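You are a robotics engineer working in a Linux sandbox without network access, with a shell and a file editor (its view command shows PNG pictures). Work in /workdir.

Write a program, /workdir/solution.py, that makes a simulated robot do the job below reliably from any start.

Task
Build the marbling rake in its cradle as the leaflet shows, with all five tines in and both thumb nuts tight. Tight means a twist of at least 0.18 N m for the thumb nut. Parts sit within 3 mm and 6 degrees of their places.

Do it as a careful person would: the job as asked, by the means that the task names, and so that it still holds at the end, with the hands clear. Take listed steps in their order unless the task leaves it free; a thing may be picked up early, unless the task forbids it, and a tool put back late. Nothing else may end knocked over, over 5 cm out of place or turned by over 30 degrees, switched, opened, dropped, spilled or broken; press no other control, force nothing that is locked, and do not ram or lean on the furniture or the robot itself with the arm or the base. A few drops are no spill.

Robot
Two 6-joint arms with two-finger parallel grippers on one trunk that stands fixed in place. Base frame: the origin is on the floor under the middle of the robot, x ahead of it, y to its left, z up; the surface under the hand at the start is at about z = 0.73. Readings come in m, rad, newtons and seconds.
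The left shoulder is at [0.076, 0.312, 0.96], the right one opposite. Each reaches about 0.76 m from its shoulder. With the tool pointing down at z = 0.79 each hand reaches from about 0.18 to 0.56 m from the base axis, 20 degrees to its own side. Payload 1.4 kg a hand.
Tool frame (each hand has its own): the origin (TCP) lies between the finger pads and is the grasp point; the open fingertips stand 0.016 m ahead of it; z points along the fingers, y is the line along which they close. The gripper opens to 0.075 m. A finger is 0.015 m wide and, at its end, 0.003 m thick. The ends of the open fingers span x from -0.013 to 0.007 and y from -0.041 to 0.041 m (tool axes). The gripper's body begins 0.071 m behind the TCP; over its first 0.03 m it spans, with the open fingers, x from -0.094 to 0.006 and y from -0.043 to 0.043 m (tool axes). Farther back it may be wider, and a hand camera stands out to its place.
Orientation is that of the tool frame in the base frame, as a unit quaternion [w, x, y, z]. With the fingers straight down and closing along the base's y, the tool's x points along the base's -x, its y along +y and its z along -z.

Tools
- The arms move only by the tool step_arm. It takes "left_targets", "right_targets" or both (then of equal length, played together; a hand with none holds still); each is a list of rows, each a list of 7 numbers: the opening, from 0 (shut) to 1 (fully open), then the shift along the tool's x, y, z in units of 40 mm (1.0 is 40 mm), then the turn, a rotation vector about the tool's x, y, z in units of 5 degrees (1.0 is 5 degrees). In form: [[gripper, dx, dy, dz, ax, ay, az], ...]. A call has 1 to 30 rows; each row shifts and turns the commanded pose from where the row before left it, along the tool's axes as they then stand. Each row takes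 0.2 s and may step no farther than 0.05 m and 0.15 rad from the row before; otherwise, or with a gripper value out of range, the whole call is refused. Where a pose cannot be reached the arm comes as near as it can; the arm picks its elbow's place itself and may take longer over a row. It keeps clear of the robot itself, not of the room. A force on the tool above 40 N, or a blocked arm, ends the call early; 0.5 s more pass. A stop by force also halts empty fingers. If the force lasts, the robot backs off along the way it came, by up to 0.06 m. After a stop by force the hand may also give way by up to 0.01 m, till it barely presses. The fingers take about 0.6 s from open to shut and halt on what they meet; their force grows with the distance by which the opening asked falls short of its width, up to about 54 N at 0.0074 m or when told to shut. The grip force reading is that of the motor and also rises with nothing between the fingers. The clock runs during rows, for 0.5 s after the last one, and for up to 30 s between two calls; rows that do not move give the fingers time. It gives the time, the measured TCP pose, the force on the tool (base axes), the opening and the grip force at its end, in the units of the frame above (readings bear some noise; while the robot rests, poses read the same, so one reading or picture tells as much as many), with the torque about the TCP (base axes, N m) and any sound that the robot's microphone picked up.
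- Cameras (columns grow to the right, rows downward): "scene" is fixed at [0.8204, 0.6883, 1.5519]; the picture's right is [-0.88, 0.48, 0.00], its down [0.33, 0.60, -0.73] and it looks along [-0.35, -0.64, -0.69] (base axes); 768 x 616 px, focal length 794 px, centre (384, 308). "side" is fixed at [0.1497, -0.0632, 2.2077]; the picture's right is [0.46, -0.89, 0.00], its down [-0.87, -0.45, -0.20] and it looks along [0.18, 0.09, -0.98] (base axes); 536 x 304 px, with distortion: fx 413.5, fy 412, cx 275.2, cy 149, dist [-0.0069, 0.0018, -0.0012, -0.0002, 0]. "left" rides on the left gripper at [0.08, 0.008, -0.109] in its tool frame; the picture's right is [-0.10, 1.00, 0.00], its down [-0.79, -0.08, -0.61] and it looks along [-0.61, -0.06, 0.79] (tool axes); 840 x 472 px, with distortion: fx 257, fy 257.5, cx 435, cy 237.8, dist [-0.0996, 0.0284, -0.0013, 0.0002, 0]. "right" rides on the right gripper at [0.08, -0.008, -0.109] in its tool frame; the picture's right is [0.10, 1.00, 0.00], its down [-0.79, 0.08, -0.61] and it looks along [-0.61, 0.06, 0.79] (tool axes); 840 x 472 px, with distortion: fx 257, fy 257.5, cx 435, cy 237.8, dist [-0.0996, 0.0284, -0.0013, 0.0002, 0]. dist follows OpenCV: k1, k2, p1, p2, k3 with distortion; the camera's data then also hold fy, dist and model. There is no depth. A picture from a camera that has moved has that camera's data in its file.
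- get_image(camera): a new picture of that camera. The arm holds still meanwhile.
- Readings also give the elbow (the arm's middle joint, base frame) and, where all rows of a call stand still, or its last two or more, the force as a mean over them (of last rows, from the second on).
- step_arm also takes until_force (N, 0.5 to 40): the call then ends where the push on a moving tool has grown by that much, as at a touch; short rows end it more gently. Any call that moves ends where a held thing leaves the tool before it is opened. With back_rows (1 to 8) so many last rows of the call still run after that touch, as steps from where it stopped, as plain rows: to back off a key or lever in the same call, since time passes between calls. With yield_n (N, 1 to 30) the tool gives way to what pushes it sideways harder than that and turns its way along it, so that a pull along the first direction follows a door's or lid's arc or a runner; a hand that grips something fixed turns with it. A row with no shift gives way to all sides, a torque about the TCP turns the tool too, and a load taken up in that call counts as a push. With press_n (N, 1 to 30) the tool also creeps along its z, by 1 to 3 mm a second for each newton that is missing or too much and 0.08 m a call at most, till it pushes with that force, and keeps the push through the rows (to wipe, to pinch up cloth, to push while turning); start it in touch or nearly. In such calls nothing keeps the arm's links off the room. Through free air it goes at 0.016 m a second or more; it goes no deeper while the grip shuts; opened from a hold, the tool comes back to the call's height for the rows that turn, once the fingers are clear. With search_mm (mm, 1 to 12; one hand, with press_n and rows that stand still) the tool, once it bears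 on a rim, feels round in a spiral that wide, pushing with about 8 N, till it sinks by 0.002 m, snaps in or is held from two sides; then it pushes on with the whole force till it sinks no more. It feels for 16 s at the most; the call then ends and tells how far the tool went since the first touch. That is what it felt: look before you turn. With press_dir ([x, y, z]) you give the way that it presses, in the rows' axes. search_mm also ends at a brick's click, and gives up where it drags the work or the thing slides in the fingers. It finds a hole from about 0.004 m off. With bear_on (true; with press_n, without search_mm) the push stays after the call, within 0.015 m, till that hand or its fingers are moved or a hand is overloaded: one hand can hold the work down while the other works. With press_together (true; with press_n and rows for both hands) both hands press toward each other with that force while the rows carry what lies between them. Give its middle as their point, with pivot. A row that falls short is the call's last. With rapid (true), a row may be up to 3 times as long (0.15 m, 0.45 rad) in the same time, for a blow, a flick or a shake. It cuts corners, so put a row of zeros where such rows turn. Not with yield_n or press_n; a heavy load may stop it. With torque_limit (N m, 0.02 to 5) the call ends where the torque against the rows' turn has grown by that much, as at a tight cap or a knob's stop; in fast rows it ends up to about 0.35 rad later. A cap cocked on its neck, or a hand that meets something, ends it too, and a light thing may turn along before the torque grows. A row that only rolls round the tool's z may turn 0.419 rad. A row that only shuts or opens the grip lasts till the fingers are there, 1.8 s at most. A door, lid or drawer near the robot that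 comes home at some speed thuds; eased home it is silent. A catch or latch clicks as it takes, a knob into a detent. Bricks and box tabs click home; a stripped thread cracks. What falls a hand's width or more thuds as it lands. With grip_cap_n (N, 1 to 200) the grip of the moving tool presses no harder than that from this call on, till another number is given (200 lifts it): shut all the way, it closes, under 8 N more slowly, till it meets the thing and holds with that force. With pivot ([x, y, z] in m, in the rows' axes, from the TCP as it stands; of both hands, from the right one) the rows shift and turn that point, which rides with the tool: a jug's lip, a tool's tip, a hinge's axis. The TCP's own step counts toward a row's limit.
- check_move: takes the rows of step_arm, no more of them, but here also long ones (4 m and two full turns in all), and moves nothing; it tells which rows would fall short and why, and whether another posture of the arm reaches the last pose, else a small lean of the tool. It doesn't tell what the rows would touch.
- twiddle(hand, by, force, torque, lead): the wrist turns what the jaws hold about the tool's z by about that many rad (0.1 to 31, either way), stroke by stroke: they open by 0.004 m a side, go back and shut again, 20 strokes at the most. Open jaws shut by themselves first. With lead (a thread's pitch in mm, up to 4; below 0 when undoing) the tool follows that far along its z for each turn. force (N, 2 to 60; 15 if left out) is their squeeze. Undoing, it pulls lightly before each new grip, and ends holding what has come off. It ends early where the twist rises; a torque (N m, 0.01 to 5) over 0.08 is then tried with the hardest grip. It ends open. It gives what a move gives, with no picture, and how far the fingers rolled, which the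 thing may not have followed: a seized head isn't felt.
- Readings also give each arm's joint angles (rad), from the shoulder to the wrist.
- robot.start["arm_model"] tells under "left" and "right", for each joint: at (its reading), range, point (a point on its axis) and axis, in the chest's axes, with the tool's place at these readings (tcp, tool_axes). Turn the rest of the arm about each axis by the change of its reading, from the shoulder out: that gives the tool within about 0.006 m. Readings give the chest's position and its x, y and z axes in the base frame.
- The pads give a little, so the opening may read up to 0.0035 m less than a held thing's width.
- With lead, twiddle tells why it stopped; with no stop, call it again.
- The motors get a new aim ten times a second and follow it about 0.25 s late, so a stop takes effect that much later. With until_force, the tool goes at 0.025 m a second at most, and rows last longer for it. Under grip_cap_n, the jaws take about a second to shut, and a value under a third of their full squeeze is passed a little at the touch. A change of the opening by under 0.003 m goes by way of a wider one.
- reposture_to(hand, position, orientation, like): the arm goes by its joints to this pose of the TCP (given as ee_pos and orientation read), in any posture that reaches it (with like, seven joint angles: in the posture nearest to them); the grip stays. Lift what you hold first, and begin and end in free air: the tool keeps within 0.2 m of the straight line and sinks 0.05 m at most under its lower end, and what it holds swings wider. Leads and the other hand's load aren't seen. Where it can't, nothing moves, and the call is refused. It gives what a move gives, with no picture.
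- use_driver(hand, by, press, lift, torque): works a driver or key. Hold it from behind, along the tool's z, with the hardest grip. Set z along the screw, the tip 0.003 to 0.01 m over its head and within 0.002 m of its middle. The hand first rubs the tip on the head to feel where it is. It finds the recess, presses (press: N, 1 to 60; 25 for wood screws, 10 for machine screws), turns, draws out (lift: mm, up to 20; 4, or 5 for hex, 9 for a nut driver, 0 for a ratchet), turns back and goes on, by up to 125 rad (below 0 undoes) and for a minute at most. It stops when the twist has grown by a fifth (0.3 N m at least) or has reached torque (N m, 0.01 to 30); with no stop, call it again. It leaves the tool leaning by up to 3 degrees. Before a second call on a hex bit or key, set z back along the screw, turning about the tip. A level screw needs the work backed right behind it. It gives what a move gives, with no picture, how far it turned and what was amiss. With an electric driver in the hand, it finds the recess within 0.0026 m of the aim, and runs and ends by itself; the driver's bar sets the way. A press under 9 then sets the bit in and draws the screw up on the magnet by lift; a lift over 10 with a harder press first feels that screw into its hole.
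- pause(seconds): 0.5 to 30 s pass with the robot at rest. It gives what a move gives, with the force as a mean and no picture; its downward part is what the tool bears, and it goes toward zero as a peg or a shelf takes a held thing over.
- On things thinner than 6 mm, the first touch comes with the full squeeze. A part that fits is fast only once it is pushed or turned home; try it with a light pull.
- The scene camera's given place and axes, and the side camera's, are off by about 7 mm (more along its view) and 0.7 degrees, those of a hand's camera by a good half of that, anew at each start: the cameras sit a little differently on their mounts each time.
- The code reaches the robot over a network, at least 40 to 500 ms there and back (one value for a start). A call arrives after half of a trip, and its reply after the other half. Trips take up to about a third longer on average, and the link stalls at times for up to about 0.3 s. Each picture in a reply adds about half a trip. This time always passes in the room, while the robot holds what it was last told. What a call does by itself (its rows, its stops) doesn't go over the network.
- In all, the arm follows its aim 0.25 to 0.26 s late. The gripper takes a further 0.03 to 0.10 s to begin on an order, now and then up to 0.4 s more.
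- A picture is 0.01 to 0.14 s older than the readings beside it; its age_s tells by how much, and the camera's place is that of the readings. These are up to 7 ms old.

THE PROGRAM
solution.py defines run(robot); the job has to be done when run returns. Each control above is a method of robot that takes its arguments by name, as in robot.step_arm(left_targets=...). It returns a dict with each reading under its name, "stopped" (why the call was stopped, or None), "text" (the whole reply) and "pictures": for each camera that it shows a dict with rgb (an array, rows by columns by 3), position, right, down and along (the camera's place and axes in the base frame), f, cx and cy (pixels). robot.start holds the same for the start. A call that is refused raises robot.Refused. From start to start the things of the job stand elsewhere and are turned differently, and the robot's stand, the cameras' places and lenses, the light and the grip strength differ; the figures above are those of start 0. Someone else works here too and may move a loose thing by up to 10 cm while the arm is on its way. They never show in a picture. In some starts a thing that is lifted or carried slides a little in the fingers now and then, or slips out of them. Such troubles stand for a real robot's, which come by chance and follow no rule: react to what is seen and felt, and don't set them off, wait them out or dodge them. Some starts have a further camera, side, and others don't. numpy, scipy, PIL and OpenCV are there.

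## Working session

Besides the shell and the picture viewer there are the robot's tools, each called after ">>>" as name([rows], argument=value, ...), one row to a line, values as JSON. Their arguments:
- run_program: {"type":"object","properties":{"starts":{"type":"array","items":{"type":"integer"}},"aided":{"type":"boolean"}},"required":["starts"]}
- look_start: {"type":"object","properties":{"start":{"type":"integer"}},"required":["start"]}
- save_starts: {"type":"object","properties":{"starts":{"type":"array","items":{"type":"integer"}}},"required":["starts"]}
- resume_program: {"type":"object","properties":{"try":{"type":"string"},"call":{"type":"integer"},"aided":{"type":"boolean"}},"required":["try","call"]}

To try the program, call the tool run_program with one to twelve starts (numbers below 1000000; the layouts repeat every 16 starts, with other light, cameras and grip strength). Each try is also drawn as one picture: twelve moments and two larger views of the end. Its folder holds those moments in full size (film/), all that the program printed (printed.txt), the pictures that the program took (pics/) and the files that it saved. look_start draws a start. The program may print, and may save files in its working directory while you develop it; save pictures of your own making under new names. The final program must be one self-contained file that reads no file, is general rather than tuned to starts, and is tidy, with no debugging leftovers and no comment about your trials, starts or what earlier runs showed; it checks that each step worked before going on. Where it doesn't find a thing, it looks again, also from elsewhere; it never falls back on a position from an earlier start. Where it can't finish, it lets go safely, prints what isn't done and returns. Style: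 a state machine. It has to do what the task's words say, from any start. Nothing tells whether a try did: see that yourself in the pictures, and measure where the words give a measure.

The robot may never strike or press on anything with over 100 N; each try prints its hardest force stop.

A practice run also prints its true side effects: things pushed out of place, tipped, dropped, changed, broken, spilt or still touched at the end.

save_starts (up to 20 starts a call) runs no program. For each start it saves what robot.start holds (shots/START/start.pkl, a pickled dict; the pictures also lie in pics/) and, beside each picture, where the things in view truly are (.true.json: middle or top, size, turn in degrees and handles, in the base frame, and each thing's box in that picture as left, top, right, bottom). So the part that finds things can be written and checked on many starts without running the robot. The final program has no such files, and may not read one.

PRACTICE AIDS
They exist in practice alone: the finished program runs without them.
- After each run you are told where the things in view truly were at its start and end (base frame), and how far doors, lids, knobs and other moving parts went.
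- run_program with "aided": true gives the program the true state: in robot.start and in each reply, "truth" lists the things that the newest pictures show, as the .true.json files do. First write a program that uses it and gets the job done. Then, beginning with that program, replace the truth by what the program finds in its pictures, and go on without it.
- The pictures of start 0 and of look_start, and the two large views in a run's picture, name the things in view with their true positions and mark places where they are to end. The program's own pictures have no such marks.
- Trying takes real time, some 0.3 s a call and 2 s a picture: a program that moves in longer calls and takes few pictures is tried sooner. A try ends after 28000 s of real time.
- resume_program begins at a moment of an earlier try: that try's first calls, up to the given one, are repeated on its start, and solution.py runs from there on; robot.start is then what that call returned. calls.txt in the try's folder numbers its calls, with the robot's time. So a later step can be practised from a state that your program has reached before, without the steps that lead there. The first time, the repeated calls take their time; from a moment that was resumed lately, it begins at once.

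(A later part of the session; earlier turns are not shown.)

View /workdir/runs/031_start94/film.png

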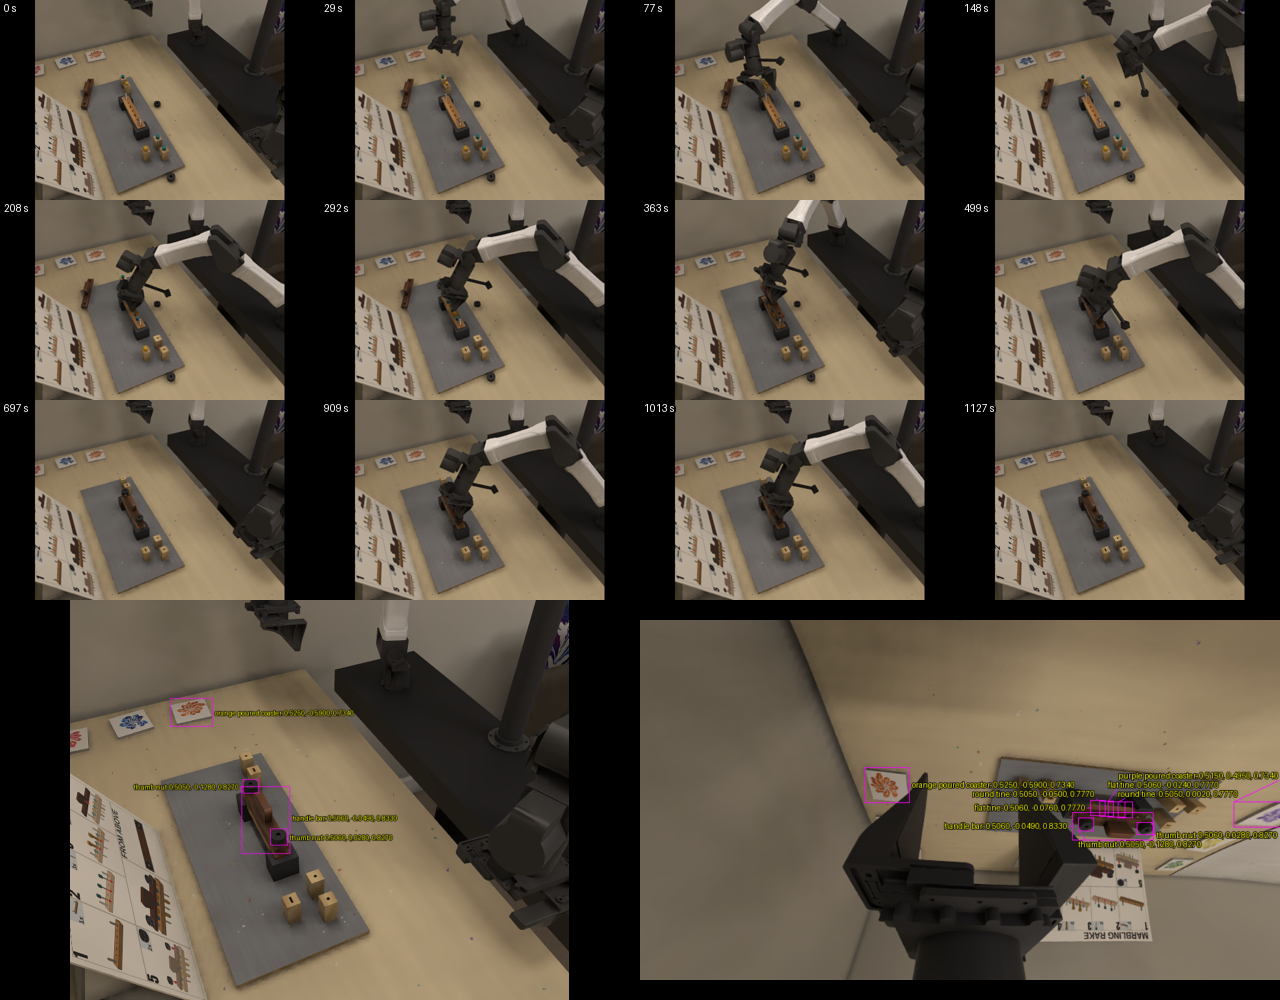

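View /workdir/runs/031_start96/film.png

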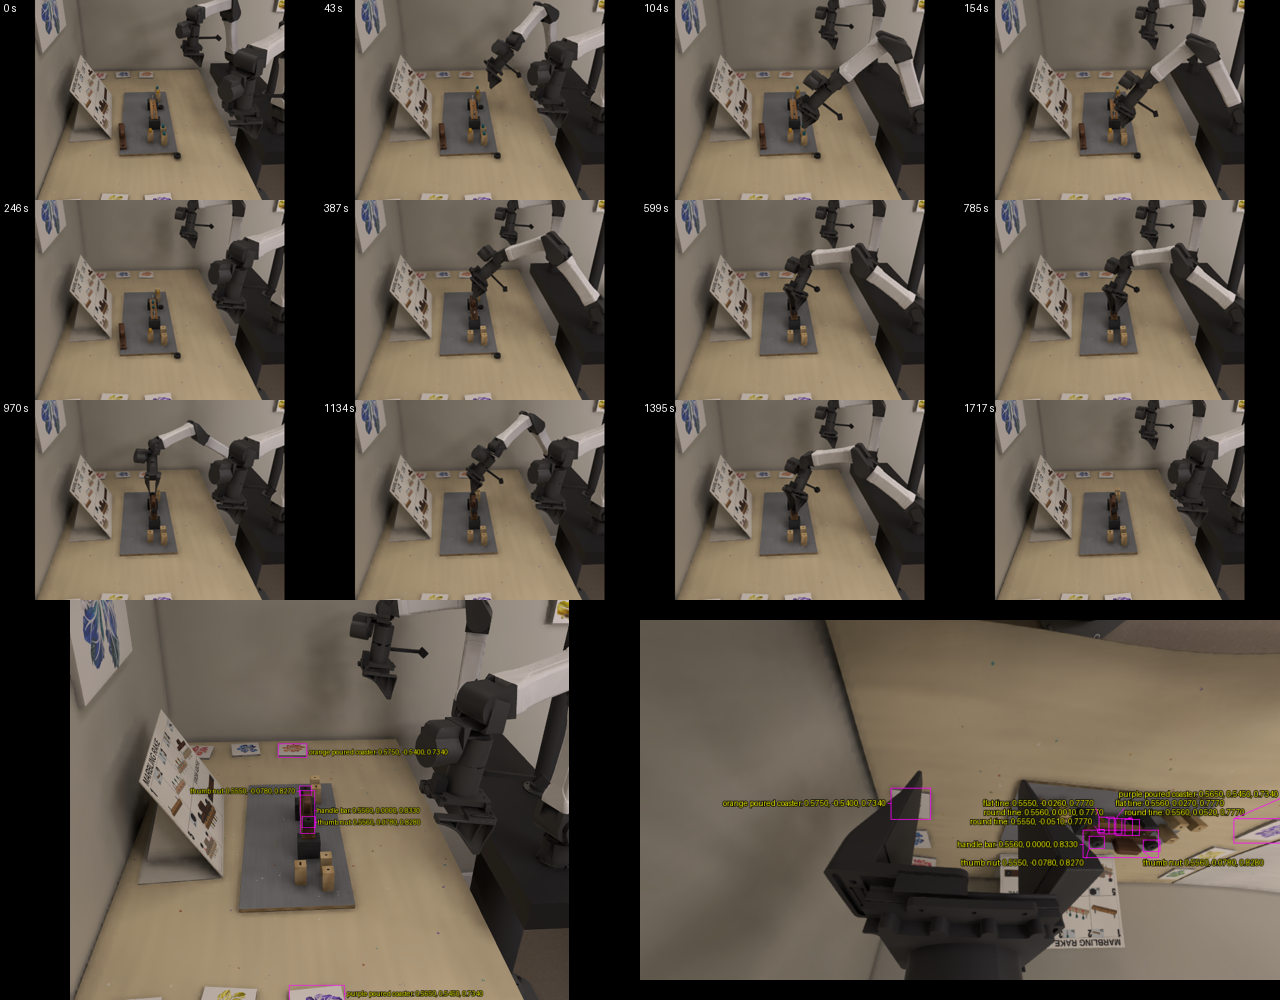

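```bash
cd /workdir && wc -l runs/031_start96/calls.txt && head -5 runs/031_start96/calls.txt | cut -c1-300 && tail -30 runs/031_start96/calls.txt | cut -c1-250; ls runs/031_start96/pics | wc -l
```

```text
895 runs/031_start96/calls.txt
1 0.3 s get_image
2 1.0 s get_image
3 4.1 s get_image
4 4.7 s get_image
5 8.3 s step_arm
866 1654.8 s step_arm
867 1656.5 s step_arm
868 1661.0 s step_arm
869 1665.4 s step_arm
870 1665.8 s get_image
871 1667.4 s step_arm
872 1669.5 s step_arm
873 1670.0 s get_image
874 1674.0 s step_arm
875 1675.3 s step_arm
876 1676.6 s step_arm
877 1678.1 s step_arm
878 1679.4 s step_arm
879 1680.7 s step_arm
880 1682.0 s step_arm
881 1683.3 s step_arm
882 1684.7 s step_arm
883 1686.0 s step_arm
884 1687.3 s step_arm
885 1688.6 s step_arm
886 1692.0 s step_arm
887 1693.9 s step_arm
888 1697.7 s step_arm
889 1699.0 s step_arm
890 1699.5 s get_image
891 1704.9 s step_arm
892 1709.3 s step_arm
893 1710.6 s step_arm
894 1711.0 s get_image
895 1716.3 s step_arm
358
```

```bash
cd /workdir && cat src/g_job.py
```

```text
# ---------------------------------------------------------------- the state machine

class State(enum.Enum):
    FIND_JIG = enum.auto()
    CALIBRATE = enum.auto()
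    SEEK = enum.auto()
    RESEAT = enum.auto()
    CHOOSE = enum.auto()
    TAKE = enum.auto()
    CARRY = enum.auto()
    LAY_DOWN = enum.auto()
    FIT = enum.auto()
    SCREW = enum.auto()
    SLACKEN = enum.auto()
    INSPECT = enum.auto()
    RECOVER = enum.auto()
    FINISH = enum.auto()


class Job:
    """Each state is a method that does one step, checks it and names the next state; a setback leads to RECOVER."""

    ORDER = ("round", "flat", "handle", "nut")
    FIXED_CAMERAS = ("scene", "side")
    MOST_SETBACKS, MOST_STEPS, MOST_INSPECTIONS = 20, 250, 3
    WAITING_GAP, NUT_LEAD = 0.4 * MM, 0.12 * MM

    def __init__(self, robot):
        self.robot, self.place, self.views = robot, None, []
        self.failures = (Setback, robot.Refused, ValueError, cv2.error)
        self.setbacks = self.retries = self.inspections = 0
        self.part = self.route = self.pick = self.target = None
        self.to_table = False

    def run(self):
        steps = {State.FIND_JIG: self.find_jig, State.CALIBRATE: self.calibrate, State.SEEK: self.seek,
                 State.RESEAT: self.reseat, State.CHOOSE: self.choose, State.TAKE: self.take,
                 State.CARRY: self.carry, State.LAY_DOWN: self.lay_down, State.FIT: self.fit,
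                 State.SCREW: self.screw, State.SLACKEN: self.slacken, State.INSPECT: self.inspect,
                 State.RECOVER: self.recover}
        state = State.FIND_JIG
        for _ in range(self.MOST_STEPS):
            try:
                state = steps[state]()
            except self.failures as failure:
                print(f"Setback: {failure}")
                self.setbacks += 1
                state = State.RECOVER if self.setbacks < self.MOST_SETBACKS else State.FINISH
            if state is State.FINISH:
                break
        self.finish()

    # ---- what is done and what is next

    def parts_of(self, *kinds):
        return [part for part in self.place.parts if part.kind in kinds]

    def is_seated(self, part):
        return seat_of(self.place, part) is not None

    def open_steps(self):
        """(part, seat) for the leaflet's first step that is not done; a step that is built over counts as done."""
        for number, kind in enumerate(self.ORDER):
            loose = [part for part in self.parts_of(kind) if not self.is_seated(part)]
            if loose and not any(map(self.is_seated, self.parts_of(*self.ORDER[max(number + 1, 2):]))):
                taken = [seat_of(self.place, part) for part in self.parts_of(kind)]
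                free = [seat for k, seat in enumerate(SEATS[kind]) if k not in taken]
                return list(zip(sorted(loose, key=lambda part: -part.pose[1, 3]), free))
        return []

    def nut_to_move(self):
        """The route and pick for a nut that is better moved now than once the rake is built up, or None."""
        place = self.place
        built = [(SHAPES[kind], seat) for kind in self.ORDER[:3] for seat in SEATS[kind]]
        for nut in self.parts_of("nut"):
            if not nut.stays_reachable and not self.is_seated(nut):
                route = Route(place, nut, SEATS["nut"][int(nut.pose[1, 3] < 0)])
                later = route.pick(place.obstacles(*place.parts) + built)
                nut.stays_reachable = later.worth > 0.3
                if not nut.stays_reachable and (now := route.pick(place.obstacles(nut))).worth > 1.3 * later.worth:
                    return route, now
        return None

    def faults(self):
        """What is not done."""
        if self.place is None:
            return ["nothing is built"]
        return ([f"a {part.name} is not in its place" for part in self.place.parts if not self.is_seated(part)]
                + ["a thumb nut is not tight" for nut in self.parts_of("nut") if not nut.tight]
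                + (["the rake is not down in its cradle"] if is_raised(self.place.rake) else []))

    # ---- the states

    def find_jig(self):
        """Finds the jig with the cameras in the room or, failing that, with those on the hands."""
        for names, slack in ((self.FIXED_CAMERAS, 0.015), (self.FIXED_CAMERAS, 0.03), (("left", "right"), 0.06)):
            views = {name: View(self.robot.get_image(camera=name)["pictures"][name])
                     for name in names if name in self.robot.start["pictures"]}
            jigs = {name: jig for name, view in views.items() if (jig := locate_jig(view, slack)) is not None}
            if jigs:
                x, y, yaw = np.mean([(*carry(jig, JIG_MIDDLE)[:2], yaw_of(jig)) for jig in jigs.values()], axis=0)
                cameras = {name: inverse(jigs[name]) @ views[name].pose for name in self.FIXED_CAMERAS if name in jigs}
                self.place = Workplace(self.robot, flat_pose(x, y, 0, yaw), cameras)
                return State.CALIBRATE
        raise Setback("the cradle is nowhere to be seen")

    def calibrate(self):
        """Places both arms against the jig; the pictures also serve to find the loose parts."""
        self.views = self.views or self.place.fixed_views()
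        for arm in self.place.arms:
            if not arm.calibrated:
                self.views += self.place.calibrate(arm)
        return State.SEEK

    def seek(self):
        """Finds every part whose place is not known."""
        missing = [part for part in self.place.parts if part.pose is None]
        if missing and not self.views:
            for arm in self.place.arms:
                self.place.park(arm)
            self.views = self.place.fixed_views()
        views, self.views = self.views, []
        for part in missing:
            self.place.find(part, views)
        return State.CHOOSE

    def reseat(self):
        """Puts a rake head that has been knocked up back into its cradle."""
        reseat_rake(self.place)
        return State.CHOOSE

    def choose(self):
        """Picks the next part and the grip for it, in the leaflet's order."""
        if is_raised(self.place.rake):
            return State.RESEAT
        steps = self.open_steps()
        if not steps:
            return State.SCREW
        early = None if steps[0][0].kind == "nut" else self.nut_to_move()
        self.to_table, choices = bool(early), [early] if early else []
        for part, seat in [] if early else steps:
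            route = Route(self.place, part, seat)
            choices.append((route, route.pick(self.place.obstacles(part))))
            if choices[-1][1].worth >= 0.5:
                break
        self.route, self.pick = max(choices, key=lambda choice: choice[1].worth)
        self.part = self.route.part
        if not self.pick.worth:
            raise self.part.lost("lies where no hand can take it")
        return State.TAKE

    def take(self):
        """Takes the chosen part with the chosen grip."""
        pick, grips = self.pick, self.route.grips
        self.retries = 0
        self.to_table |= not grips.fitting[pick.number]
        self.part.tried_grips.append(pick.tool)
        pick_up(self.place, pick.arm, self.part, pick.tool, grips.widths[pick.number])
        return State.CARRY

    def carry(self):
        """Decides from how the part lies in the hand whether it can go to its seat or has to be taken anew."""
        hold = self.pick.arm, inverse(self.part.in_hand), self.part.width
        seat_worth, seat = (0.0, None) if self.to_table else self.route.to_seat(*hold)
        rest_worth, rest = self.route.to_rest(*hold)
        if seat_worth > 0.6 * rest_worth:
            self.target = seat
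            return State.FIT
        if not rest_worth:
            raise Setback(f"the {self.part.name} can be neither fitted nor laid down as it is held")
        self.target = rest
        return State.LAY_DOWN

    def lay_down(self):
        """Lays the part where it is easier to take."""
        put_down(self.place, self.pick.arm, self.target)
        return State.CHOOSE

    def fit(self):
        """Puts the part in its seat (a nut with a first turn), lets go and checks that it stays there."""
        place, arm, part = self.place, self.pick.arm, self.part
        bring_to_seat(place, arm, self.target)
        if part.kind == "nut":
            arm.follow(arc(arm, arm.tool, (place.rake @ self.target)[:3, 3], -60 * DEG, 4 * MM), free=False)
        place.let_go(arm, 6.5 * MM if part.kind in SEAT_YS else 0.011)
        part.pose = place.rake @ self.target
        view = place.look(arm)
        rocking = (0.015, 0.015, 0.004) if part.kind == "handle" else 0.004
        place.confirm(part, view, spread((0.4 * MM, 0.4 * MM, 1.5 * MM), rocking))
        if not self.is_seated(part):
            raise part.lost("has not gone home")
        tines = self.parts_of(*SEAT_YS)
        if part in tines and all(map(self.is_seated, tines)):
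            # The handle bar will hide the tines, so they are all checked now.
            for tine in tines:
                place.confirm(tine, view)
        return State.CHOOSE

    def screw(self):
        """Lets the nuts down by turns: one that ran far ahead would lever the bar up and jam the other."""
        nut, other = sorted(self.parts_of("nut"), key=lambda nut: (nut.tight or nut.jammed, -gap_under(nut)))
        if nut.tight or nut.jammed:
            return State.INSPECT if nut.tight and other.tight else State.SLACKEN
        if other.tight or other.jammed:
            gap = -np.inf
        elif gap_under(other) > 2 * self.WAITING_GAP:
            gap = self.WAITING_GAP
        else:
            gap = min(gap_under(other), self.WAITING_GAP) - self.NUT_LEAD
        Spanner(self.place, nut).turn_to(gap)
        return State.SCREW

    def slacken(self):
        """Backs both nuts off the bar, so that the one that jammed can go first."""
        for nut in sorted(self.parts_of("nut"), key=lambda nut: nut.jammed):
            nut.floor -= self.NUT_LEAD * nut.jammed
            nut.tight = nut.jammed = False
            Spanner(self.place, nut).turn_to(max(gap_under(nut), 0) + 0.9 * MM)
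        raise Setback("a thumb nut jammed without getting tight")

    def inspect(self):
        """Looks at the finished rake from two places, and checks that the bar and the nuts are down."""
        place, views = self.place, []
        points = box((-0.018,), np.linspace(-0.09, 0.09, 7), (RAKE_Z + 0.007, BAR_Z + 0.02))
        for _ in range(2):
            view = place.look_at(points, views)
            if view and view.placed:
                views.append(view)
        for part in self.parts_of("handle", "nut"):
            supports = [place.measure(part, view, spread(0.7 * MM, 0.005)) for view in views]
            if max((support for support in supports if support is not None), default=1) < 0.4:
                part.forget()
            elif part.kind == "nut" and gap_under(part) > 2 * MM:
                part.tight, part.jammed = False, True
        self.inspections += 1
        return State.SEEK if self.faults() and self.inspections < self.MOST_INSPECTIONS else State.FINISH

    def recover(self):
        """Frees the hands; a part that is still held is tried again or put aside, and one that is gone is sought."""
        place = self.place
        if place is None:
            return State.FIND_JIG
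        for arm in place.arms:
            part = arm.held
            if part:
                arm.set_grip(0)
                if arm.opening < MM:
                    part.forget()
                elif not self.is_seated(part):
                    place.withdraw(arm)
                    place.look(arm)
                    self.retries += 1
                    if arm.holds(part.width) and self.retries < 3:
                        return State.CARRY
                    set_aside(place, arm)
                    continue
            if arm.grip == 0 or carry(arm.tool, FINGERTIP)[2] < BAR_Z + HANDLE_HEIGHT:
                place.let_go(arm, 0.008 if arm.grip == 0 else 0, 0.05)
        return State.SEEK if all(arm.calibrated for arm in place.arms) else State.CALIBRATE

    def finish(self):
        """Lets go safely, takes the hands away and tells what is not done."""
        for arm in self.place.arms if self.place else ():
            try:
                if arm.held and not self.is_seated(arm.held):
                    self.place.withdraw(arm)
                    set_aside(self.place, arm)
                elif arm.grip == 0:
                    self.place.let_go(arm, 0.008)
                self.place.park(arm)
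            except self.failures as failure:
                print(f"The {arm.side} hand is not clear: {failure}")
        faults = self.faults()
        print("Not done: " + "; ".join(faults) if faults else "The rake is built and both thumb nuts are tight.")


def run(robot):
    Job(robot).run()
```

```bash
cd /workdir && cat src/f_work.py
```

```text
# ---------------------------------------------------------------- taking, laying down and fitting

NUT_ENTRY = 3.2 * MM
SEATS = {"round": [flat_pose(0, y, RAKE_Z) for y in SEAT_YS["round"]],
         "flat": [flat_pose(0, y, RAKE_Z) for y in SEAT_YS["flat"]],
         "handle": [flat_pose(0, 0, BAR_Z)],
         "nut": [flat_pose(0, y, STUD_Z - NUT_ENTRY) for y in STUD_YS]}
# The points of a part that meet the rake first, how far it then still has to go, and how well it must be aimed.
LEADS = {"round": ([(0, 0, -TINE_LENGTH)], TINE_LENGTH, limits(0.8 * MM, 1.8 * MM, 0.025)),
         "flat": ([(0, 0, -TINE_LENGTH)], TINE_LENGTH, limits(0.8 * MM, 1.8 * MM, 0.025)),
         "handle": ([(0, y, 0) for y in STUD_YS], STUD_Z - BAR_Z, limits(0.6 * MM, 1.5 * MM, (0.01, 0.025, 0.005))),
         "nut": ([(0, 0, 0)], NUT_ENTRY, limits(0.6 * MM, 1.5 * MM, 0.025))}
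# A picture tells distance least well, so the aim is varied along the line of sight from one try to the next (mm).
TINE_AIMS = (0.6, 1.4, 0.0, 2.2, 0.6, -1.0, 1.4, 0.0)
STUD_AIMS = (0.0, 0.0, 0.6, 0.0, 1.2, -0.6, 0.6, 0.0)


def seat_of(place, part):
    """The number of the seat in which a part is, or None; a nut that may be on a stud counts, lest it be pulled at."""
    if part.pose is None:
        return None
    pose = inverse(place.rake) @ part.pose
    for number, seat in enumerate(SEATS[part.kind]):
        x, y, z = pose[:3, 3] - seat[:3, 3]
        if part.kind == "nut":
            seated = np.hypot(x, y) < 9 * MM and -0.016 < z < 2.5 * MM and tilt_of(pose) < 0.5
        else:
            square = part.kind == "round" or abs(wrapped(yaw_of(pose), np.pi)) < 0.1
            seated = np.hypot(x, y) < 2.5 * MM and abs(z) < 2.5 * MM and tilt_of(pose) < 0.1 and square
        if seated:
            return number
    return None


def pick_up(place, arm, part, tool, width):
    """Closes the fingers on a part, checks the grip and lifts it."""
    grip, opening = inverse(part.pose) @ tool, min(width + SPARE_OPENING, FULL_OPENING)
    _, way = way_in(tool, opening, place.obstacles())
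    near, _, far = APPROACH

    def goal(distance=0.0):
        return shifted(part.pose @ grip, distance * way)

    arm.set_grip(opening)
    place.travel(arm, goal(far))
    view = place.look(arm)
    for other in place.lying_parts():
        if other is part or other.kind not in SEAT_YS and np.linalg.norm(other.pose[:3, 3] - tool[:3, 3]) < 0.16:
            place.confirm(other, view)
    if part.support < 0.7 and place.review(part, view):
        raise Setback(f"the {part.name} lies otherwise than it seemed")
    arm.settle(goal(far), FINGERTIP, limits(2.5 * MM, 6 * MM, 0.04))
    arm.glide(goal(near), 0.012)
    place.align(arm, lambda: goal(near), FINGERTIP, limits(1.6 * MM, 3 * MM, 0.03), 2, part)
    arm.glide(goal(MM), 0.008)
    place.align(arm, goal, FINGERTIP, limits(1.2 * MM, 1.2 * MM, 0.025), 2, part)
    if seat_of(place, part) is not None:
        raise Setback(f"the {part.name} is in its place already")
    if not arm.grasp(width):
        arm.set_grip(opening)
        raise part.lost("did not come between the fingers")
    place.measure(part, place.look(arm), spread_in(tool, (1.5 * MM, 3 * MM, 1.5 * MM), 0.03))
    arm.held, part.in_hand, part.width = part, inverse(arm.tool) @ part.pose, arm.opening + PAD_GIVE
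    place.withdraw(arm, 0.035 if part.kind == "nut" else 0.064)
    measure_grip(place, arm)


def measure_grip(place, arm):
    """Measures how a part has come to lie in the hand: as it was taken, or turned square by the pads."""
    part, view = arm.held, place.look(arm)
    if part.support >= 0.75:
        return
    tool, pinch = arm.tool, carry(arm.tool, PAD)
    closing = part.pose[:3, :3].T @ tool[:3, 1]
    face = (closing if part.kind in ("round", "nut") else np.round(closing)) * (1, 1, 0)
    face = part.pose[:3, :3] @ face / max(np.linalg.norm(face), 0.1)
    square = spun(np.cross(face, tool[:3, 1]), pinch) @ part.pose
    fit = max((place.fit(part, view, spread(2 * MM, 0.09), pinch, start).solve(0.8, 3, SLIDE_BLURS)
               for start in (part.pose, square)), key=lambda fit: fit.support)
    if fit.support > part.support + 0.1:
        part.pose, part.in_hand, part.support = fit.pose, inverse(tool) @ fit.pose, fit.support


def put_down(place, arm, rest):
    """Sets the held part on the table, to be taken anew."""
    part = arm.held

    def goal(height):
        return shifted(rest, height * UP) @ inverse(part.in_hand)

    place.travel(arm, goal(0.03))
    place.look(arm)
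    arm.glide(goal(7 * MM), 0.01)
    place.align(arm, lambda: goal(6 * MM), part.in_hand[:3, 3], limits(5 * MM, 3 * MM, 0.03), 2)
    arm.glide(goal(-4 * MM), 0.004, free=False)
    place.look(arm)
    place.let_go(arm, SPARE_OPENING)
    part.pose = lying(part.shape, rest[:3, :3], carry(part.pose, (part.shape.low + part.shape.high) / 2)[:2])
    part.stays_reachable, part.tried_grips = True, []
    part.laid_at.append(rest[:2, 3])
    place.confirm(part, place.look(arm))


def set_aside(place, arm):
    """Puts what the hand holds on a free spot of the table, however it lies in the fingers."""
    part, obstacles, choices = arm.held, place.obstacles(), []
    corners = carry(part.in_hand, np.vstack(part.shape.pieces))
    for spot, yaw, lean in itertools.product(place.spots, range(-90, 91, 30), range(-15, 61, 15)):
        axes = tool_axes(yaw * DEG, lean * DEG)
        lowest = (corners @ axes[2]).min()
        height = TABLE_Z - min(lowest, (FINGER_CORNERS @ axes[2]).min() - 3 * MM)
        tool = pose_of((*spot, height), axes)
        if reach_worth(arm, tool, pose_of(0.05 * UP)) > 0.5:
            room = clearance(arm.bodies_at(shifted(tool, 0.025 * UP)), obstacles)
            choices.append((room - (height + lowest - TABLE_Z) - 0.003 * abs(yaw * DEG), tool))
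    if not choices:
        raise Setback(f"there is no place to put the {part.name} down")
    _, tool = max(choices, key=lambda choice: choice[0])
    place.travel(arm, shifted(tool, 0.05 * UP))
    with contextlib.suppress(Interrupted):
        arm.play(arm.aims_along(arm.line(tool, 0.005)), until_force=15)
    part.forget()
    place.let_go(arm, 2 * SPARE_OPENING)


def bring_to_seat(place, arm, seat):
    """Feels the held part into its seat: aims it, lets it down, and tries again if it has landed beside it."""
    part = arm.held
    leads, entry, tolerance = LEADS[part.kind]
    ahead = turn(UP * heading_of(seat @ inverse(part.in_hand))) @ (1, 0, 0)
    sight = part.in_hand[:3, 3] - arm.calibration.mount[:3, 3]
    sight /= np.linalg.norm(sight)
    aims = TINE_AIMS if part.kind in SEAT_YS else STUD_AIMS
    short, farther = aims[0], MM if part.kind == "nut" else 0.0

    def in_hand():
        return shifted(part.in_hand, farther * sight)

    def goal(height):
        return place.rake @ shifted(seat, (entry + height) * UP - short * MM * ahead) @ inverse(in_hand())

    def heights():
        return (carry(arm.tool @ in_hand(), leads) - carry(place.rake @ seat, leads))[:, 2] - entry

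    def let_down(height, step):
        arm.glide(goal(height), step, carry(part.in_hand, np.mean(leads, axis=0)), free=False)
        place.look(arm)
        return heights()

    place.travel(arm, goal(0.016))
    place.look(arm)
    for short in aims:
        if not reach_worth(arm, goal(-entry)) or not room_worth(goal(-entry), part.width + 4 * MM, place.obstacles()):
            raise Setback(f"the {part.name} has slid too far in the fingers")
        point = carry(part.in_hand, np.mean(leads, axis=0))
        arm.glide(goal(4.5 * MM), 0.006, point)
        place.align(arm, lambda: goal(3.3 * MM), point, tolerance, 3 if part.kind in SEAT_YS else 4)
        if let_down(-7 * MM, 0.003).min() < -1.6 * MM:
            if part.kind == "nut":
                return
            if let_down(-0.015, 0.004).max() < -6 * MM:
                let_down(-entry - 2.5 * MM, 0.007)
                return
        if part.kind == "nut":
            # The height at which a nut lands on the stud tells its distance from the camera better than a picture.
            farther = np.clip(farther + 0.8 * heights()[0] / max(-arm.tool[2, :3] @ sight, 0.35), -MM, 4.5 * MM)
        arm.glide(shifted(arm.tool, (0.009 - heights().min()) * UP), 0.006, free=False)
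        place.look(arm)
    raise Setback(f"the {part.name} does not go into its place")


def reseat_rake(place):
    """Takes the raised end of the rake by its stud, or the nut on it, and works it down into the cradle."""
    stud = max(box((0,), STUD_YS, (STUD_Z - 4 * MM,)), key=lambda stud: carry(place.rake, stud)[2])
    grips = np.array([grip_pose(stud, heading * DEG, 35 * DEG) for heading in (0, -25, 25, -50, 50)])
    worths = np.array([reach_worth(arm, grips, pose_of(0.045 * UP)) for arm in place.arms])
    owner, number = np.unravel_index(worths.argmax(), worths.shape)
    arm, grip = place.arms[owner], grips[number]
    arm.set_grip(NUT_OPENING)
    place.travel(arm, shifted(place.rake @ grip, 0.03 * UP))
    place.look(arm)
    arm.glide(place.rake @ grip, 0.008)
    place.align(arm, lambda: place.rake @ grip, FINGERTIP, limits(1.5 * MM, 2 * MM, 0.03), 2)
    if is_raised(place.rake):
        arm.set_grip(0)
        for sway in ring(0, 0, 0, 2 * MM, 4):
            arm.glide(shifted(grip, sway + 4 * MM * UP), 0.004, free=False)
        arm.glide(shifted(grip, -2 * MM * UP), 0.004, free=False)
    place.let_go(arm, 0.012)
    place.look(arm)
    if is_raised(place.rake):
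        raise Setback("the rake head does not go down into its cradle")


# ---------------------------------------------------------------- turning the nuts

PITCH = 1.25 * MM
NUT_OPENING = 0.038
# Torque readings include the joints' friction, so they have to be well above the 0.18 N m that makes a nut tight.
TIGHT_READINGS, HOLDING_READING = (0.6, 0.8), 0.33


def arc(arm, start, axis, angle, drop=0.0, step=0.13):
    """Joint angles that turn the tool from a pose about an upright axis, a little lower by drop."""
    path, near = [], arm.joints
    for share in np.linspace(0, 1, int(abs(angle) / step) + 2)[1:]:
        near = arm.joints_for(displaced(start, np.r_[0, 0, -drop, UP * angle * share], axis), near)
        if near is None:
            raise Setback(f"the {arm.side} arm cannot follow the nut round")
        path.append(near)
    return path


def gap_under(nut):
    return nut.pose[2, 3] - nut.floor


class Spanner:
    """Turns a nut on its stud with a leaning hand, which swings about the stud stroke by stroke.

    A stroke down runs from the heading first through the angle sweep; across is the heading for measuring.
    """

    def __init__(self, place, nut):
        self.place, self.nut, self.stud = place, nut, STUD_YS[int(nut.pose[1, 3] < 0)]
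        headings, plans = np.arange(130, -131, -10) * DEG, []
        centre, obstacles = np.array([0, self.stud, BAR_Z + 0.020]), place.obstacles(nut)
        for lean in np.arange(20, 51, 5) * DEG:
            tools = np.array([grip_pose(centre, heading, lean) for heading in headings])
            room = np.array([room_worth(tool, NUT_OPENING, obstacles) > 0.6 for tool in tools])
            for arm in place.arms:
                good = room & (reach_worth(arm, tools, pose_of(0.035 * UP)) > 0.8)
                for number, first in enumerate(headings):
                    count = np.argmin(np.r_[good[number:number + 14], False])
                    middle = first - 5 * DEG * (count - 1)
                    plans.append((count - abs(lean - 30 * DEG) * 8 - abs(middle) * 0.5, count, arm, lean, first))
        _, count, self.arm, self.lean, self.first = max(plans, key=lambda plan: plan[0])
        if count < 7:
            raise Setback("no hand has room to turn a thumb nut")
        self.sweep = (count - 3) * 10 * DEG
        self.across = np.clip(0, self.first - self.sweep, self.first)

    def pose(self, heading, rise=0.0):
        return grip_pose(carry(self.nut.pose, (0, 0, 0.0115 + rise)), heading, self.lean)

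    def swing(self, heading):
        """Swings the open hand round the nut."""
        angle, axis = wrapped(heading - heading_of(self.arm.tool)), self.nut.pose[:3, 3]
        self.arm.follow(arc(self.arm, spun(-angle * UP, axis) @ self.pose(heading), axis, angle))

    def gauge(self):
        """Measures the nut's height against the rake head, in a picture taken across it."""
        place, nut = self.place, self.nut
        view = place.look(self.arm)
        nut.pose = place.rake @ flat_pose(0, self.stud, nut.pose[2, 3])
        fit = place.fit(nut, view, spread((0.05 * MM, 0.05 * MM, MM), 0.002)).refine(3)
        if fit.support > 0.55:
            nut.pose = shifted(nut.pose, fit.twist[2] * (0.6 if abs(fit.twist[2]) < 0.3 * MM else 1) * UP)
        else:
            place.confirm(nut, view, spread((0.5 * MM, 0.5 * MM, 2 * MM), 0.003))
        if seat_of(place, nut) is None:
            raise nut.lost("is not on its stud")

    def come(self):
        """Brings the open fingers round the nut."""
        self.arm.set_grip(NUT_OPENING)
        self.place.travel(self.arm, self.pose(self.across, 0.025))
        self.gauge()
        self.arm.settle(self.pose(self.across, 0.025), FINGERTIP, limits(1.8 * MM, 4 * MM, 0.03), 2)
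        self.arm.glide(self.pose(self.across), 0.008)
        self.gauge()

    def stroke(self, angle):
        """Grips the nut, turns it by up to the angle (below zero: down) and opens again."""
        arm, nut, axis = self.arm, self.nut, self.nut.pose[:3, 3]
        heading = self.first - max(angle, 0)
        self.swing(heading)
        arm.settle(self.pose(heading), FINGERTIP, limits(1.5 * MM, 1.5 * MM, 0.03), 2)
        if not arm.grasp(2 * NUT_RADIUS):
            raise Setback("a thumb nut on its stud did not come between the fingers")
        start, options = arm.tool, {"torque_limit": 0.25} if angle < 0 else {}
        path = arc(arm, start, axis, angle, 2 * MM if angle < 0 else 0.5 * MM, 0.07 if gap_under(nut) < MM else 0.13)
        try:
            arm.play(arm.aims_along(path), **options)
        except Interrupted:
            if "torque" not in (arm.reply["stopped"] or ""):
                raise
            self.tighten()
        nut.pose = shifted(nut.pose, PITCH * twist_between(start, arm.tool)[5] / (2 * np.pi) * UP)
        arm.set_grip(NUT_OPENING)

    def torques(self, step, span):
        """Turns the gripped nut step by step through the span, and gives the torque against each step."""
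        arm, start = self.arm, self.arm.tool
        for angle in np.sign(step) * np.arange(abs(step), span, abs(step)):
            arm.play(arm.aims_along(arc(arm, start, self.nut.pose[:3, 3], angle, MM)[-1:] * 2))
            yield -np.sign(step) * arm.reply[arm.side + "_torque"][2]

    def cinch(self, reading):
        """Turns on till the torque has risen to the reading; False if the hand's swing comes to its end first."""
        span = wrapped(heading_of(self.arm.tool) - self.first + self.sweep + 15 * DEG)
        return any(torque > reading for torque in self.torques(-3 * DEG, span))

    def resists(self):
        """Whether the nut holds against a short turn back, as one that has only jammed does not."""
        strong = (torque for torque in self.torques(1.5 * DEG, 10 * DEG) if torque > HOLDING_READING)
        return len(list(itertools.islice(strong, 2))) == 2

    def tighten(self):
        """Tightens the nut, tries whether it holds, and tightens it again."""
        for reading in TIGHT_READINGS:
            if not self.cinch(reading):
                return
            if self.resists():
                self.nut.tight = self.cinch(TIGHT_READINGS[0])
                return
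        self.nut.jammed = self.cinch(TIGHT_READINGS[0])

    def turn_to(self, gap):
        """Turns the nut up or down till this gap is left under it, or till it is tight or jams."""
        nut = self.nut
        self.come()
        way = np.sign(gap - gap_under(nut))
        for count in range(int(14 * 2 * np.pi / self.sweep)):
            angle = min(self.sweep, way * (gap - gap_under(nut)) / PITCH * 2 * np.pi)
            if angle < 0.15 or nut.tight or nut.jammed:
                break
            self.stroke(way * angle)
            if count % 4 == 3 or count % 2 and 0.6 * MM < gap_under(nut) < 2 * MM:
                self.swing(self.across)
                self.gauge()
        else:
            raise Setback("a thumb nut turns without end")
        self.swing(self.across)
        self.place.withdraw(self.arm, 0.025)
```

```bash
cd /workdir && cat pm.py; ls runs/031_start96/pics/*.png | tail -40 | xargs -n1 basename | tr '\n' ' '; grep -n "BAR_Z\|STUD_Z\|RAKE_Z\|TABLE_Z\|NUT_HEIGHT\|NUT_RADIUS" src/a_geometry.py src/b_vision.py | head -20; cat exp/dev.py | head -80
```

```text
import sys,cv2,glob,numpy as np,os
from mont import mont
run=sys.argv[1]; x0,y0,x1,y1,sc,cols=map(int,sys.argv[2:8]); ims=[]
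fs=sorted(glob.glob(f'runs/{run}/pics/*.png'),key=lambda f:int(os.path.basename(f).split('_')[0]))
for k in sys.argv[8:]:
    f=fs[int(k)]
    im=cv2.imread(f)[y0:y1,x0:x1]; im=(255*(im/255.)**0.65).astype(np.uint8)
    im=cv2.resize(im,None,fx=sc,fy=sc,interpolation=cv2.INTER_CUBIC)[::-1,::-1].copy()
    cv2.putText(im,k+' '+f.split('/')[-1][:-4],(3,14),0,0.5,(0,0,255),1); ims.append(im)
mont(ims,'v/show.png',cols)
364_right.png 368_left.png 372_left.png 394_left.png 413_left.png 433_left.png 443_left.png 454_left.png 473_right.png 476_right.png 498_right.png 517_right.png 536_right.png 547_right.png 558_right.png 573_left.png 575_left.png 585_right.png 590_right.png 601_left.png 604_left.png 614_right.png 618_right.png 630_left.png 633_left.png 662_right.png 665_right.png 743_left.png 747_left.png 760_left.png 773_left.png 779_right.png 783_right.png 793_right.png 803_left.png 807_left.png 933_right.png 936_right.png 953_right.png 957_left.png src/a_geometry.py:233:TABLE_Z, BOARD_Z, POST_Z, RAKE_Z, STUD_Z = 0.730, 0.741, 0.793, 0.795, 0.830
src/a_geometry.py:241:BAR_Z, BAR_THICKNESS, HANDLE_HEIGHT = RAKE_Z + HEAD_HEIGHT, 0.010, 0.048
src/a_geometry.py:242:NUT_RADIUS, NUT_HEIGHT, BOSS_RADIUS, BOSS_HEIGHT = 0.0144, 0.017, 0.0089, 0.005
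src/a_geometry.py:244:RAKE_PIECES = [box((-0.016, 0.016), (-0.096, 0.096), (0.779, RAKE_Z))] + [
src/a_geometry.py:245:    rod(0, y, (RAKE_Z, 0.004), (STUD_Z - 0.001, 0.004), (STUD_Z, 0.0031), count=16) for y in STUD_YS]
src/a_geometry.py:246:RAKE_HOLES = [ring(0, y, RAKE_Z, 0.0026, 12) for y in SEAT_YS["round"]] + [
src/a_geometry.py:247:    box((-0.0018, 0.0018), (y - 0.0063, y + 0.0063), (RAKE_Z,))[[0, 1, 3, 2]] for y in SEAT_YS["flat"]]
src/a_geometry.py:251:JIG = Shape([box(BOARD_X, BOARD_Y, (TABLE_Z, BOARD_Z))] + RAKE_PIECES + CRADLE_PIECES
src/a_geometry.py:254:TABLE_AND_LEAFLET = Shape([box((-0.6, 0.6), (-1, 1), (0.6, TABLE_Z)),
src/a_geometry.py:255:                           np.vstack([box((0.19, 0.6), (-0.4, 0.4), (TABLE_Z,)),
src/a_geometry.py:275:    "nut": Shape([rod(0, 0, (BOSS_HEIGHT, NUT_RADIUS), (NUT_HEIGHT, NUT_RADIUS), count=36),
src/a_geometry.py:277:                 [ring(0, 0, z, 0.0041, 16) for z in (0, NUT_HEIGHT)], 1.5 * MM),


# ---- dev only
import pickle, traceback, sys, time as _time, copy
np.set_printoptions(suppress=True, linewidth=250, precision=2)
LOG = {'views': [], 'states': []}
CALLS = []
CALL_LIMIT, TIME_LIMIT, Job.MOST_SETBACKS = 1400, 4500, 9
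def keep(tag, view, arm=None, **more):
    ok, enc = cv2.imencode('.png', view.rgb[..., ::-1])
    d = dict(tag=tag, png=enc.tobytes(), pose=view.pose.copy(), focal=view.focal, centre=view.centre, lens=view.lens, doubt=view.doubt,
             placed=view.placed, call=len(CALLS), **more)
    if arm is not None:
        d.update(side=arm.side, tool=arm.tool, opening=arm.opening, joints=arm.joints.copy(), aim=arm.aim.copy(),
                 state=arm.calibration.state.copy(), mount=arm.calibration.mount.copy(),
                 held=None if arm.held is None else (arm.held.kind, arm.held.in_hand.copy()))
    LOG['views'].append(d)
    return len(LOG['views']) - 1
def save():
    pickle.dump(LOG, open('log.pkl', 'wb'))
def mm(x): return np.round(np.asarray(x) * 1000, 1)
def snapshot(job, state):
    W = job.place
    if W is None or state not in ('CHOOSE', 'SCREW', 'INSPECT', 'RECOVER', 'SEEK'): return
    skip = ('chain', 'calibration', 'held', 'robot', 'first_view', 'reply')
    LOG['states'].append(copy.deepcopy(dict(state=state, calls=len(CALLS), rake=W.rake, base=W.base, cameras=W.fixed_cameras,
        arms=[dict({k: v for k, v in a.__dict__.items() if k not in skip}, reply={k: v for k, v in a.reply.items() if k not in ('pictures', 'truth', 'text')}) for a in W.arms],
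        chains=[a.chain.__dict__ for a in W.arms], cals=[{k: v for k, v in a.calibration.__dict__.items() if k != 'chain'} for a in W.arms],
        parts=[{k: v for k, v in p.__dict__.items() if k != 'shape'} for p in W.parts])))
def _state(name):
    f = getattr(Job, name.lower())
    def g(self):
        snapshot(self, name)
        print('==', name, self.part and self.part.name, 'c%d' % len(CALLS), 't%.0f' % (_time.time() - T0))
        if name == 'TAKE':
            t = self.pick.tool
            print('   plan worth=%.2f' % self.pick.worth, self.pick.arm.side, 'g', self.pick.number, 'heading', round(heading_of(t) / DEG), 'lean', round(np.arccos(-t[2, 2]) / DEG), 'side', round(np.arcsin(t[2, 1]) / DEG), 'fitting', self.route.grips.fitting[self.pick.number])
        try:
            return f(self)
        except (ValueError, cv2.error):
            print(traceback.format_exc()); raise
    setattr(Job, name.lower(), g)
for _s in State: _state(_s.name)
_refine = Fit.refine
def _refine2(self, *a, **k):
    r = _refine(self, *a, **k)
    for v in self.views:
        v.__dict__.setdefault('last', {})[id(self.shape)] = self
    return r
Fit.refine = _refine2
_look = Workplace.look
def _look2(self, arm):
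    before = arm.tool
    h = None if arm.held is None else arm.held.in_hand.copy()
    v = _look(self, arm)
    who = sys._getframe(1).f_code.co_name
    k = keep(who, v, arm, parts=[(p.kind, None if p.pose is None else p.pose.copy()) for p in self.parts])
    extra = '' if arm.held is None else 'held %.2f %s at %s' % (arm.held.support, mm(twist_between(h, arm.held.in_hand)), mm(arm.held.pose[:3, 3]))
    print(k, arm.side[0], who, 'c%d' % len(CALLS), '%.2f' % v.last[id(JIG)].support, '' if v.placed else 'UNPLACED', mm(twist_between(before, arm.tool, FINGERTIP)[:3]), extra)
    if who == 'let_down':
        f = sys._getframe(1).f_locals
        print('   down to=%.1f off=%s' % (f['height'] * 1000, mm(f['heights']())))
    return v
Workplace.look = _look2
_fixed = Workplace.fixed_views
def _fixed2(self):
    vs = _fixed(self)
    for v in vs: keep('fixed', v, parts=[(p.kind, None if p.pose is None else p.pose.copy()) for p in self.parts])
    return vs
Workplace.fixed_views = _fixed2
_measure = Workplace.measure
def _measure2(self, part, view, prior=None):
    before = part.pose.copy()
    r = _measure(self, part, view, prior)
    print('     measure', part.kind, '%.2f/%d' % (part.support, view.last[id(part.shape)].count), mm(twist_between(before, part.pose)), 'at', mm(part.pose[:3, 3]))
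    return r
Workplace.measure = _measure2
_exactly = Search.exactly
def _exactly2(self, pose, pictures):
    fit = _exactly(self, pose, pictures)
```

```bash
cd /workdir && python - <<'E'
import re
L=[l.split() for l in open('runs/031_start96/calls.txt')]
# compact run-length view
out=[];prev=0
for l in L:
    n,t,k=int(l[0]),float(l[1]),l[3]
    out.append((n,t,k,t-prev));prev=t
s=''
for n,t,k,d in out[330:]:
    if k=='get_image': s+=f'\n[{n}@{t:.0f} img] '
    else: s+=f'{d:.1f}' + ('R' if k!='step_arm' else '')+' '
print(s)
E
```

```text
1.3 1.3 4.4 1.3 4.0 1.3 1.3 4.8 1.4 3.9 1.4 1.3 3.9 1.3 4.0 1.3 5.1 1.3 3.1 
[350@619 img] 2.5 1.4 3.9 1.3 4.0 1.3 5.1 1.4 3.9 1.3 4.8 1.4 3.9 1.4 3.9 1.5 2.9 
[368@665 img] 2.5 1.3 4.0 1.3 4.0 1.4 3.9 1.3 4.0 1.3 4.7 1.3 4.0 1.3 4.8 1.4 2.9 
[386@711 img] 2.4 1.3 4.0 1.3 3.9 1.9 4.7 1.3 2.9 
[396@735 img] 2.5 1.3 3.9 1.3 4.0 1.3 4.1 1.4 2.9 
[406@758 img] 2.4 1.3 4.0 1.3 3.9 1.4 7.0 1.3 4.0 1.3 1.5 1.3 2.0 2.0 1.6 4.8 4.3 
[424@804 img] 1.6 1.9 
[427@808 img] 3.9 1.3 1.3 1.4 4.8 1.3 3.9 1.4 1.3 4.7 1.3 4.0 1.3 5.5 1.4 3.9 1.3 4.3 1.4 1.5 
[448@860 img] 3.8 1.3 4.1 1.3 4.0 1.4 4.7 1.3 3.9 1.4 4.7 1.3 4.0 1.3 4.7 1.3 1.6 
[466@906 img] 3.8 1.3 4.8 1.3 3.9 1.3 4.8 1.3 4.0 1.3 4.8 1.3 4.0 1.3 4.3 1.3 1.6 
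[484@953 img] 3.8 1.3 5.2 1.8 3.9 1.3 4.0 1.3 1.5 
[494@978 img] 3.9 1.3 1.3 4.7 1.3 4.2 1.3 4.4 1.3 1.7 
[505@1003 img] 4.0 1.3 7.3 1.4 4.0 1.3 4.5 1.8 2.2 1.9 1.6 4.6 4.4 
[519@1044 img] 2.4 
[521@1047 img] 2.4 1.3 5.4 1.3 1.5 2.0 1.6 4.8 4.3 
[531@1072 img] 1.6 1.4 2.1 
[535@1077 img] 3.8 1.3 1.4 5.7 1.3 1.7 2.0 1.6 4.6 4.3 
[546@1106 img] 1.6 2.1 
[549@1110 img] 2.4 1.4 3.1 1.3 1.1 2.0 1.5 4.8 4.4 
[559@1132 img] 1.6 2.1 
[562@1136 img] 3.9 1.3 1.3 1.3 5.2 1.8 1.7 1.9 1.6 4.6 4.4 
[574@1166 img] 1.7 1.9 
[577@1170 img] 2.5 1.3 1.3 1.3 7.7 1.4 1.3 1.3 1.4 1.3 1.3 1.3 1.3 1.4 1.3 1.3 1.4 1.3 1.3 1.3 1.3 1.4 2.3 1.9 1.7 4.8 4.4 
[605@1222 img] 1.6 1.9 
[608@1226 img] 3.8 1.3 1.3 1.3 6.7 1.4 1.3 1.3 1.3 1.3 1.4 1.3 1.3 1.4 1.3 1.3 1.3 1.4 1.3 1.3 1.4 1.3 1.3 1.4 1.3 1.3 1.3 4.4 1.3 1.3 1.3 2.2 1.3 1.3 1.3 1.3 1.4 1.3 1.3 1.3 1.3 1.4 1.3 1.3 1.3 1.3 1.4 1.3 1.3 1.3 1.4 1.4 1.3 1.3 1.3 1.4 1.3 1.3 1.3 1.4 1.3 1.3 1.3 1.3 1.4 1.3 1.3 1.3 1.3 1.3 2.0 1.9 1.7 4.5 4.5 
[684@1345 img] 1.6 1.3 2.2 
[688@1351 img] 3.3 1.3 1.3 1.3 6.6 1.4 3.9 1.3 1.3 6.6 1.3 2.1 
[701@1383 img] 3.2 1.3 6.6 1.3 3.1 1.3 1.4 1.3 5.1 1.3 2.1 
[713@1411 img] 1.4 2.0 1.6 4.6 4.3 
[719@1426 img] 1.6 1.3 2.1 
[723@1431 img] 1.9 1.3 6.5 1.3 4.0 1.3 6.6 1.3 3.3 
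[733@1459 img] 1.9 1.3 4.4 1.4 2.3 1.6 4.6 4.3 
[742@1481 img] 1.6 1.4 2.1 
[746@1487 img] 2.5 1.3 1.7 1.3 1.3 1.4 1.3 1.3 1.3 1.3 1.4 1.3 1.3 1.4 1.4 1.3 1.3 1.4 1.3 1.3 1.3 1.4 1.3 1.3 1.4 1.3 1.3 1.4 1.4 1.3 1.3 1.4 1.3 1.4 1.3 1.3 1.4 1.3 1.4 1.3 1.4 1.3 1.3 4.4 1.3 1.4 1.3 1.4 1.3 1.3 1.3 1.4 1.3 1.3 1.4 1.5 1.4 1.3 1.4 1.3 1.3 1.3 1.4 1.3 1.3 1.4 1.3 1.3 1.3 1.4 1.3 1.3 1.3 1.4 1.3 1.3 1.4 1.3 1.3 1.3 1.4 1.3 1.4 1.3 1.4 1.3 1.3 1.4 1.3 1.3 4.4 1.3 1.3 1.3 1.4 1.5 1.3 1.3 1.4 1.3 1.3 1.3 1.3 1.3 1.4 1.3 1.3 1.3 1.4 1.3 1.3 1.3 1.4 1.3 1.3 1.3 1.3 1.4 1.1 1.9 1.7 4.5 4.4 
[870@1666 img] 1.6 2.1 
[873@1670 img] 4.0 1.3 1.3 1.5 1.3 1.3 1.3 1.3 1.4 1.3 1.3 1.3 3.4 1.9 3.8 1.3 
[890@1700 img] 5.4 4.4 1.3 
[894@1711 img] 5.3 
```

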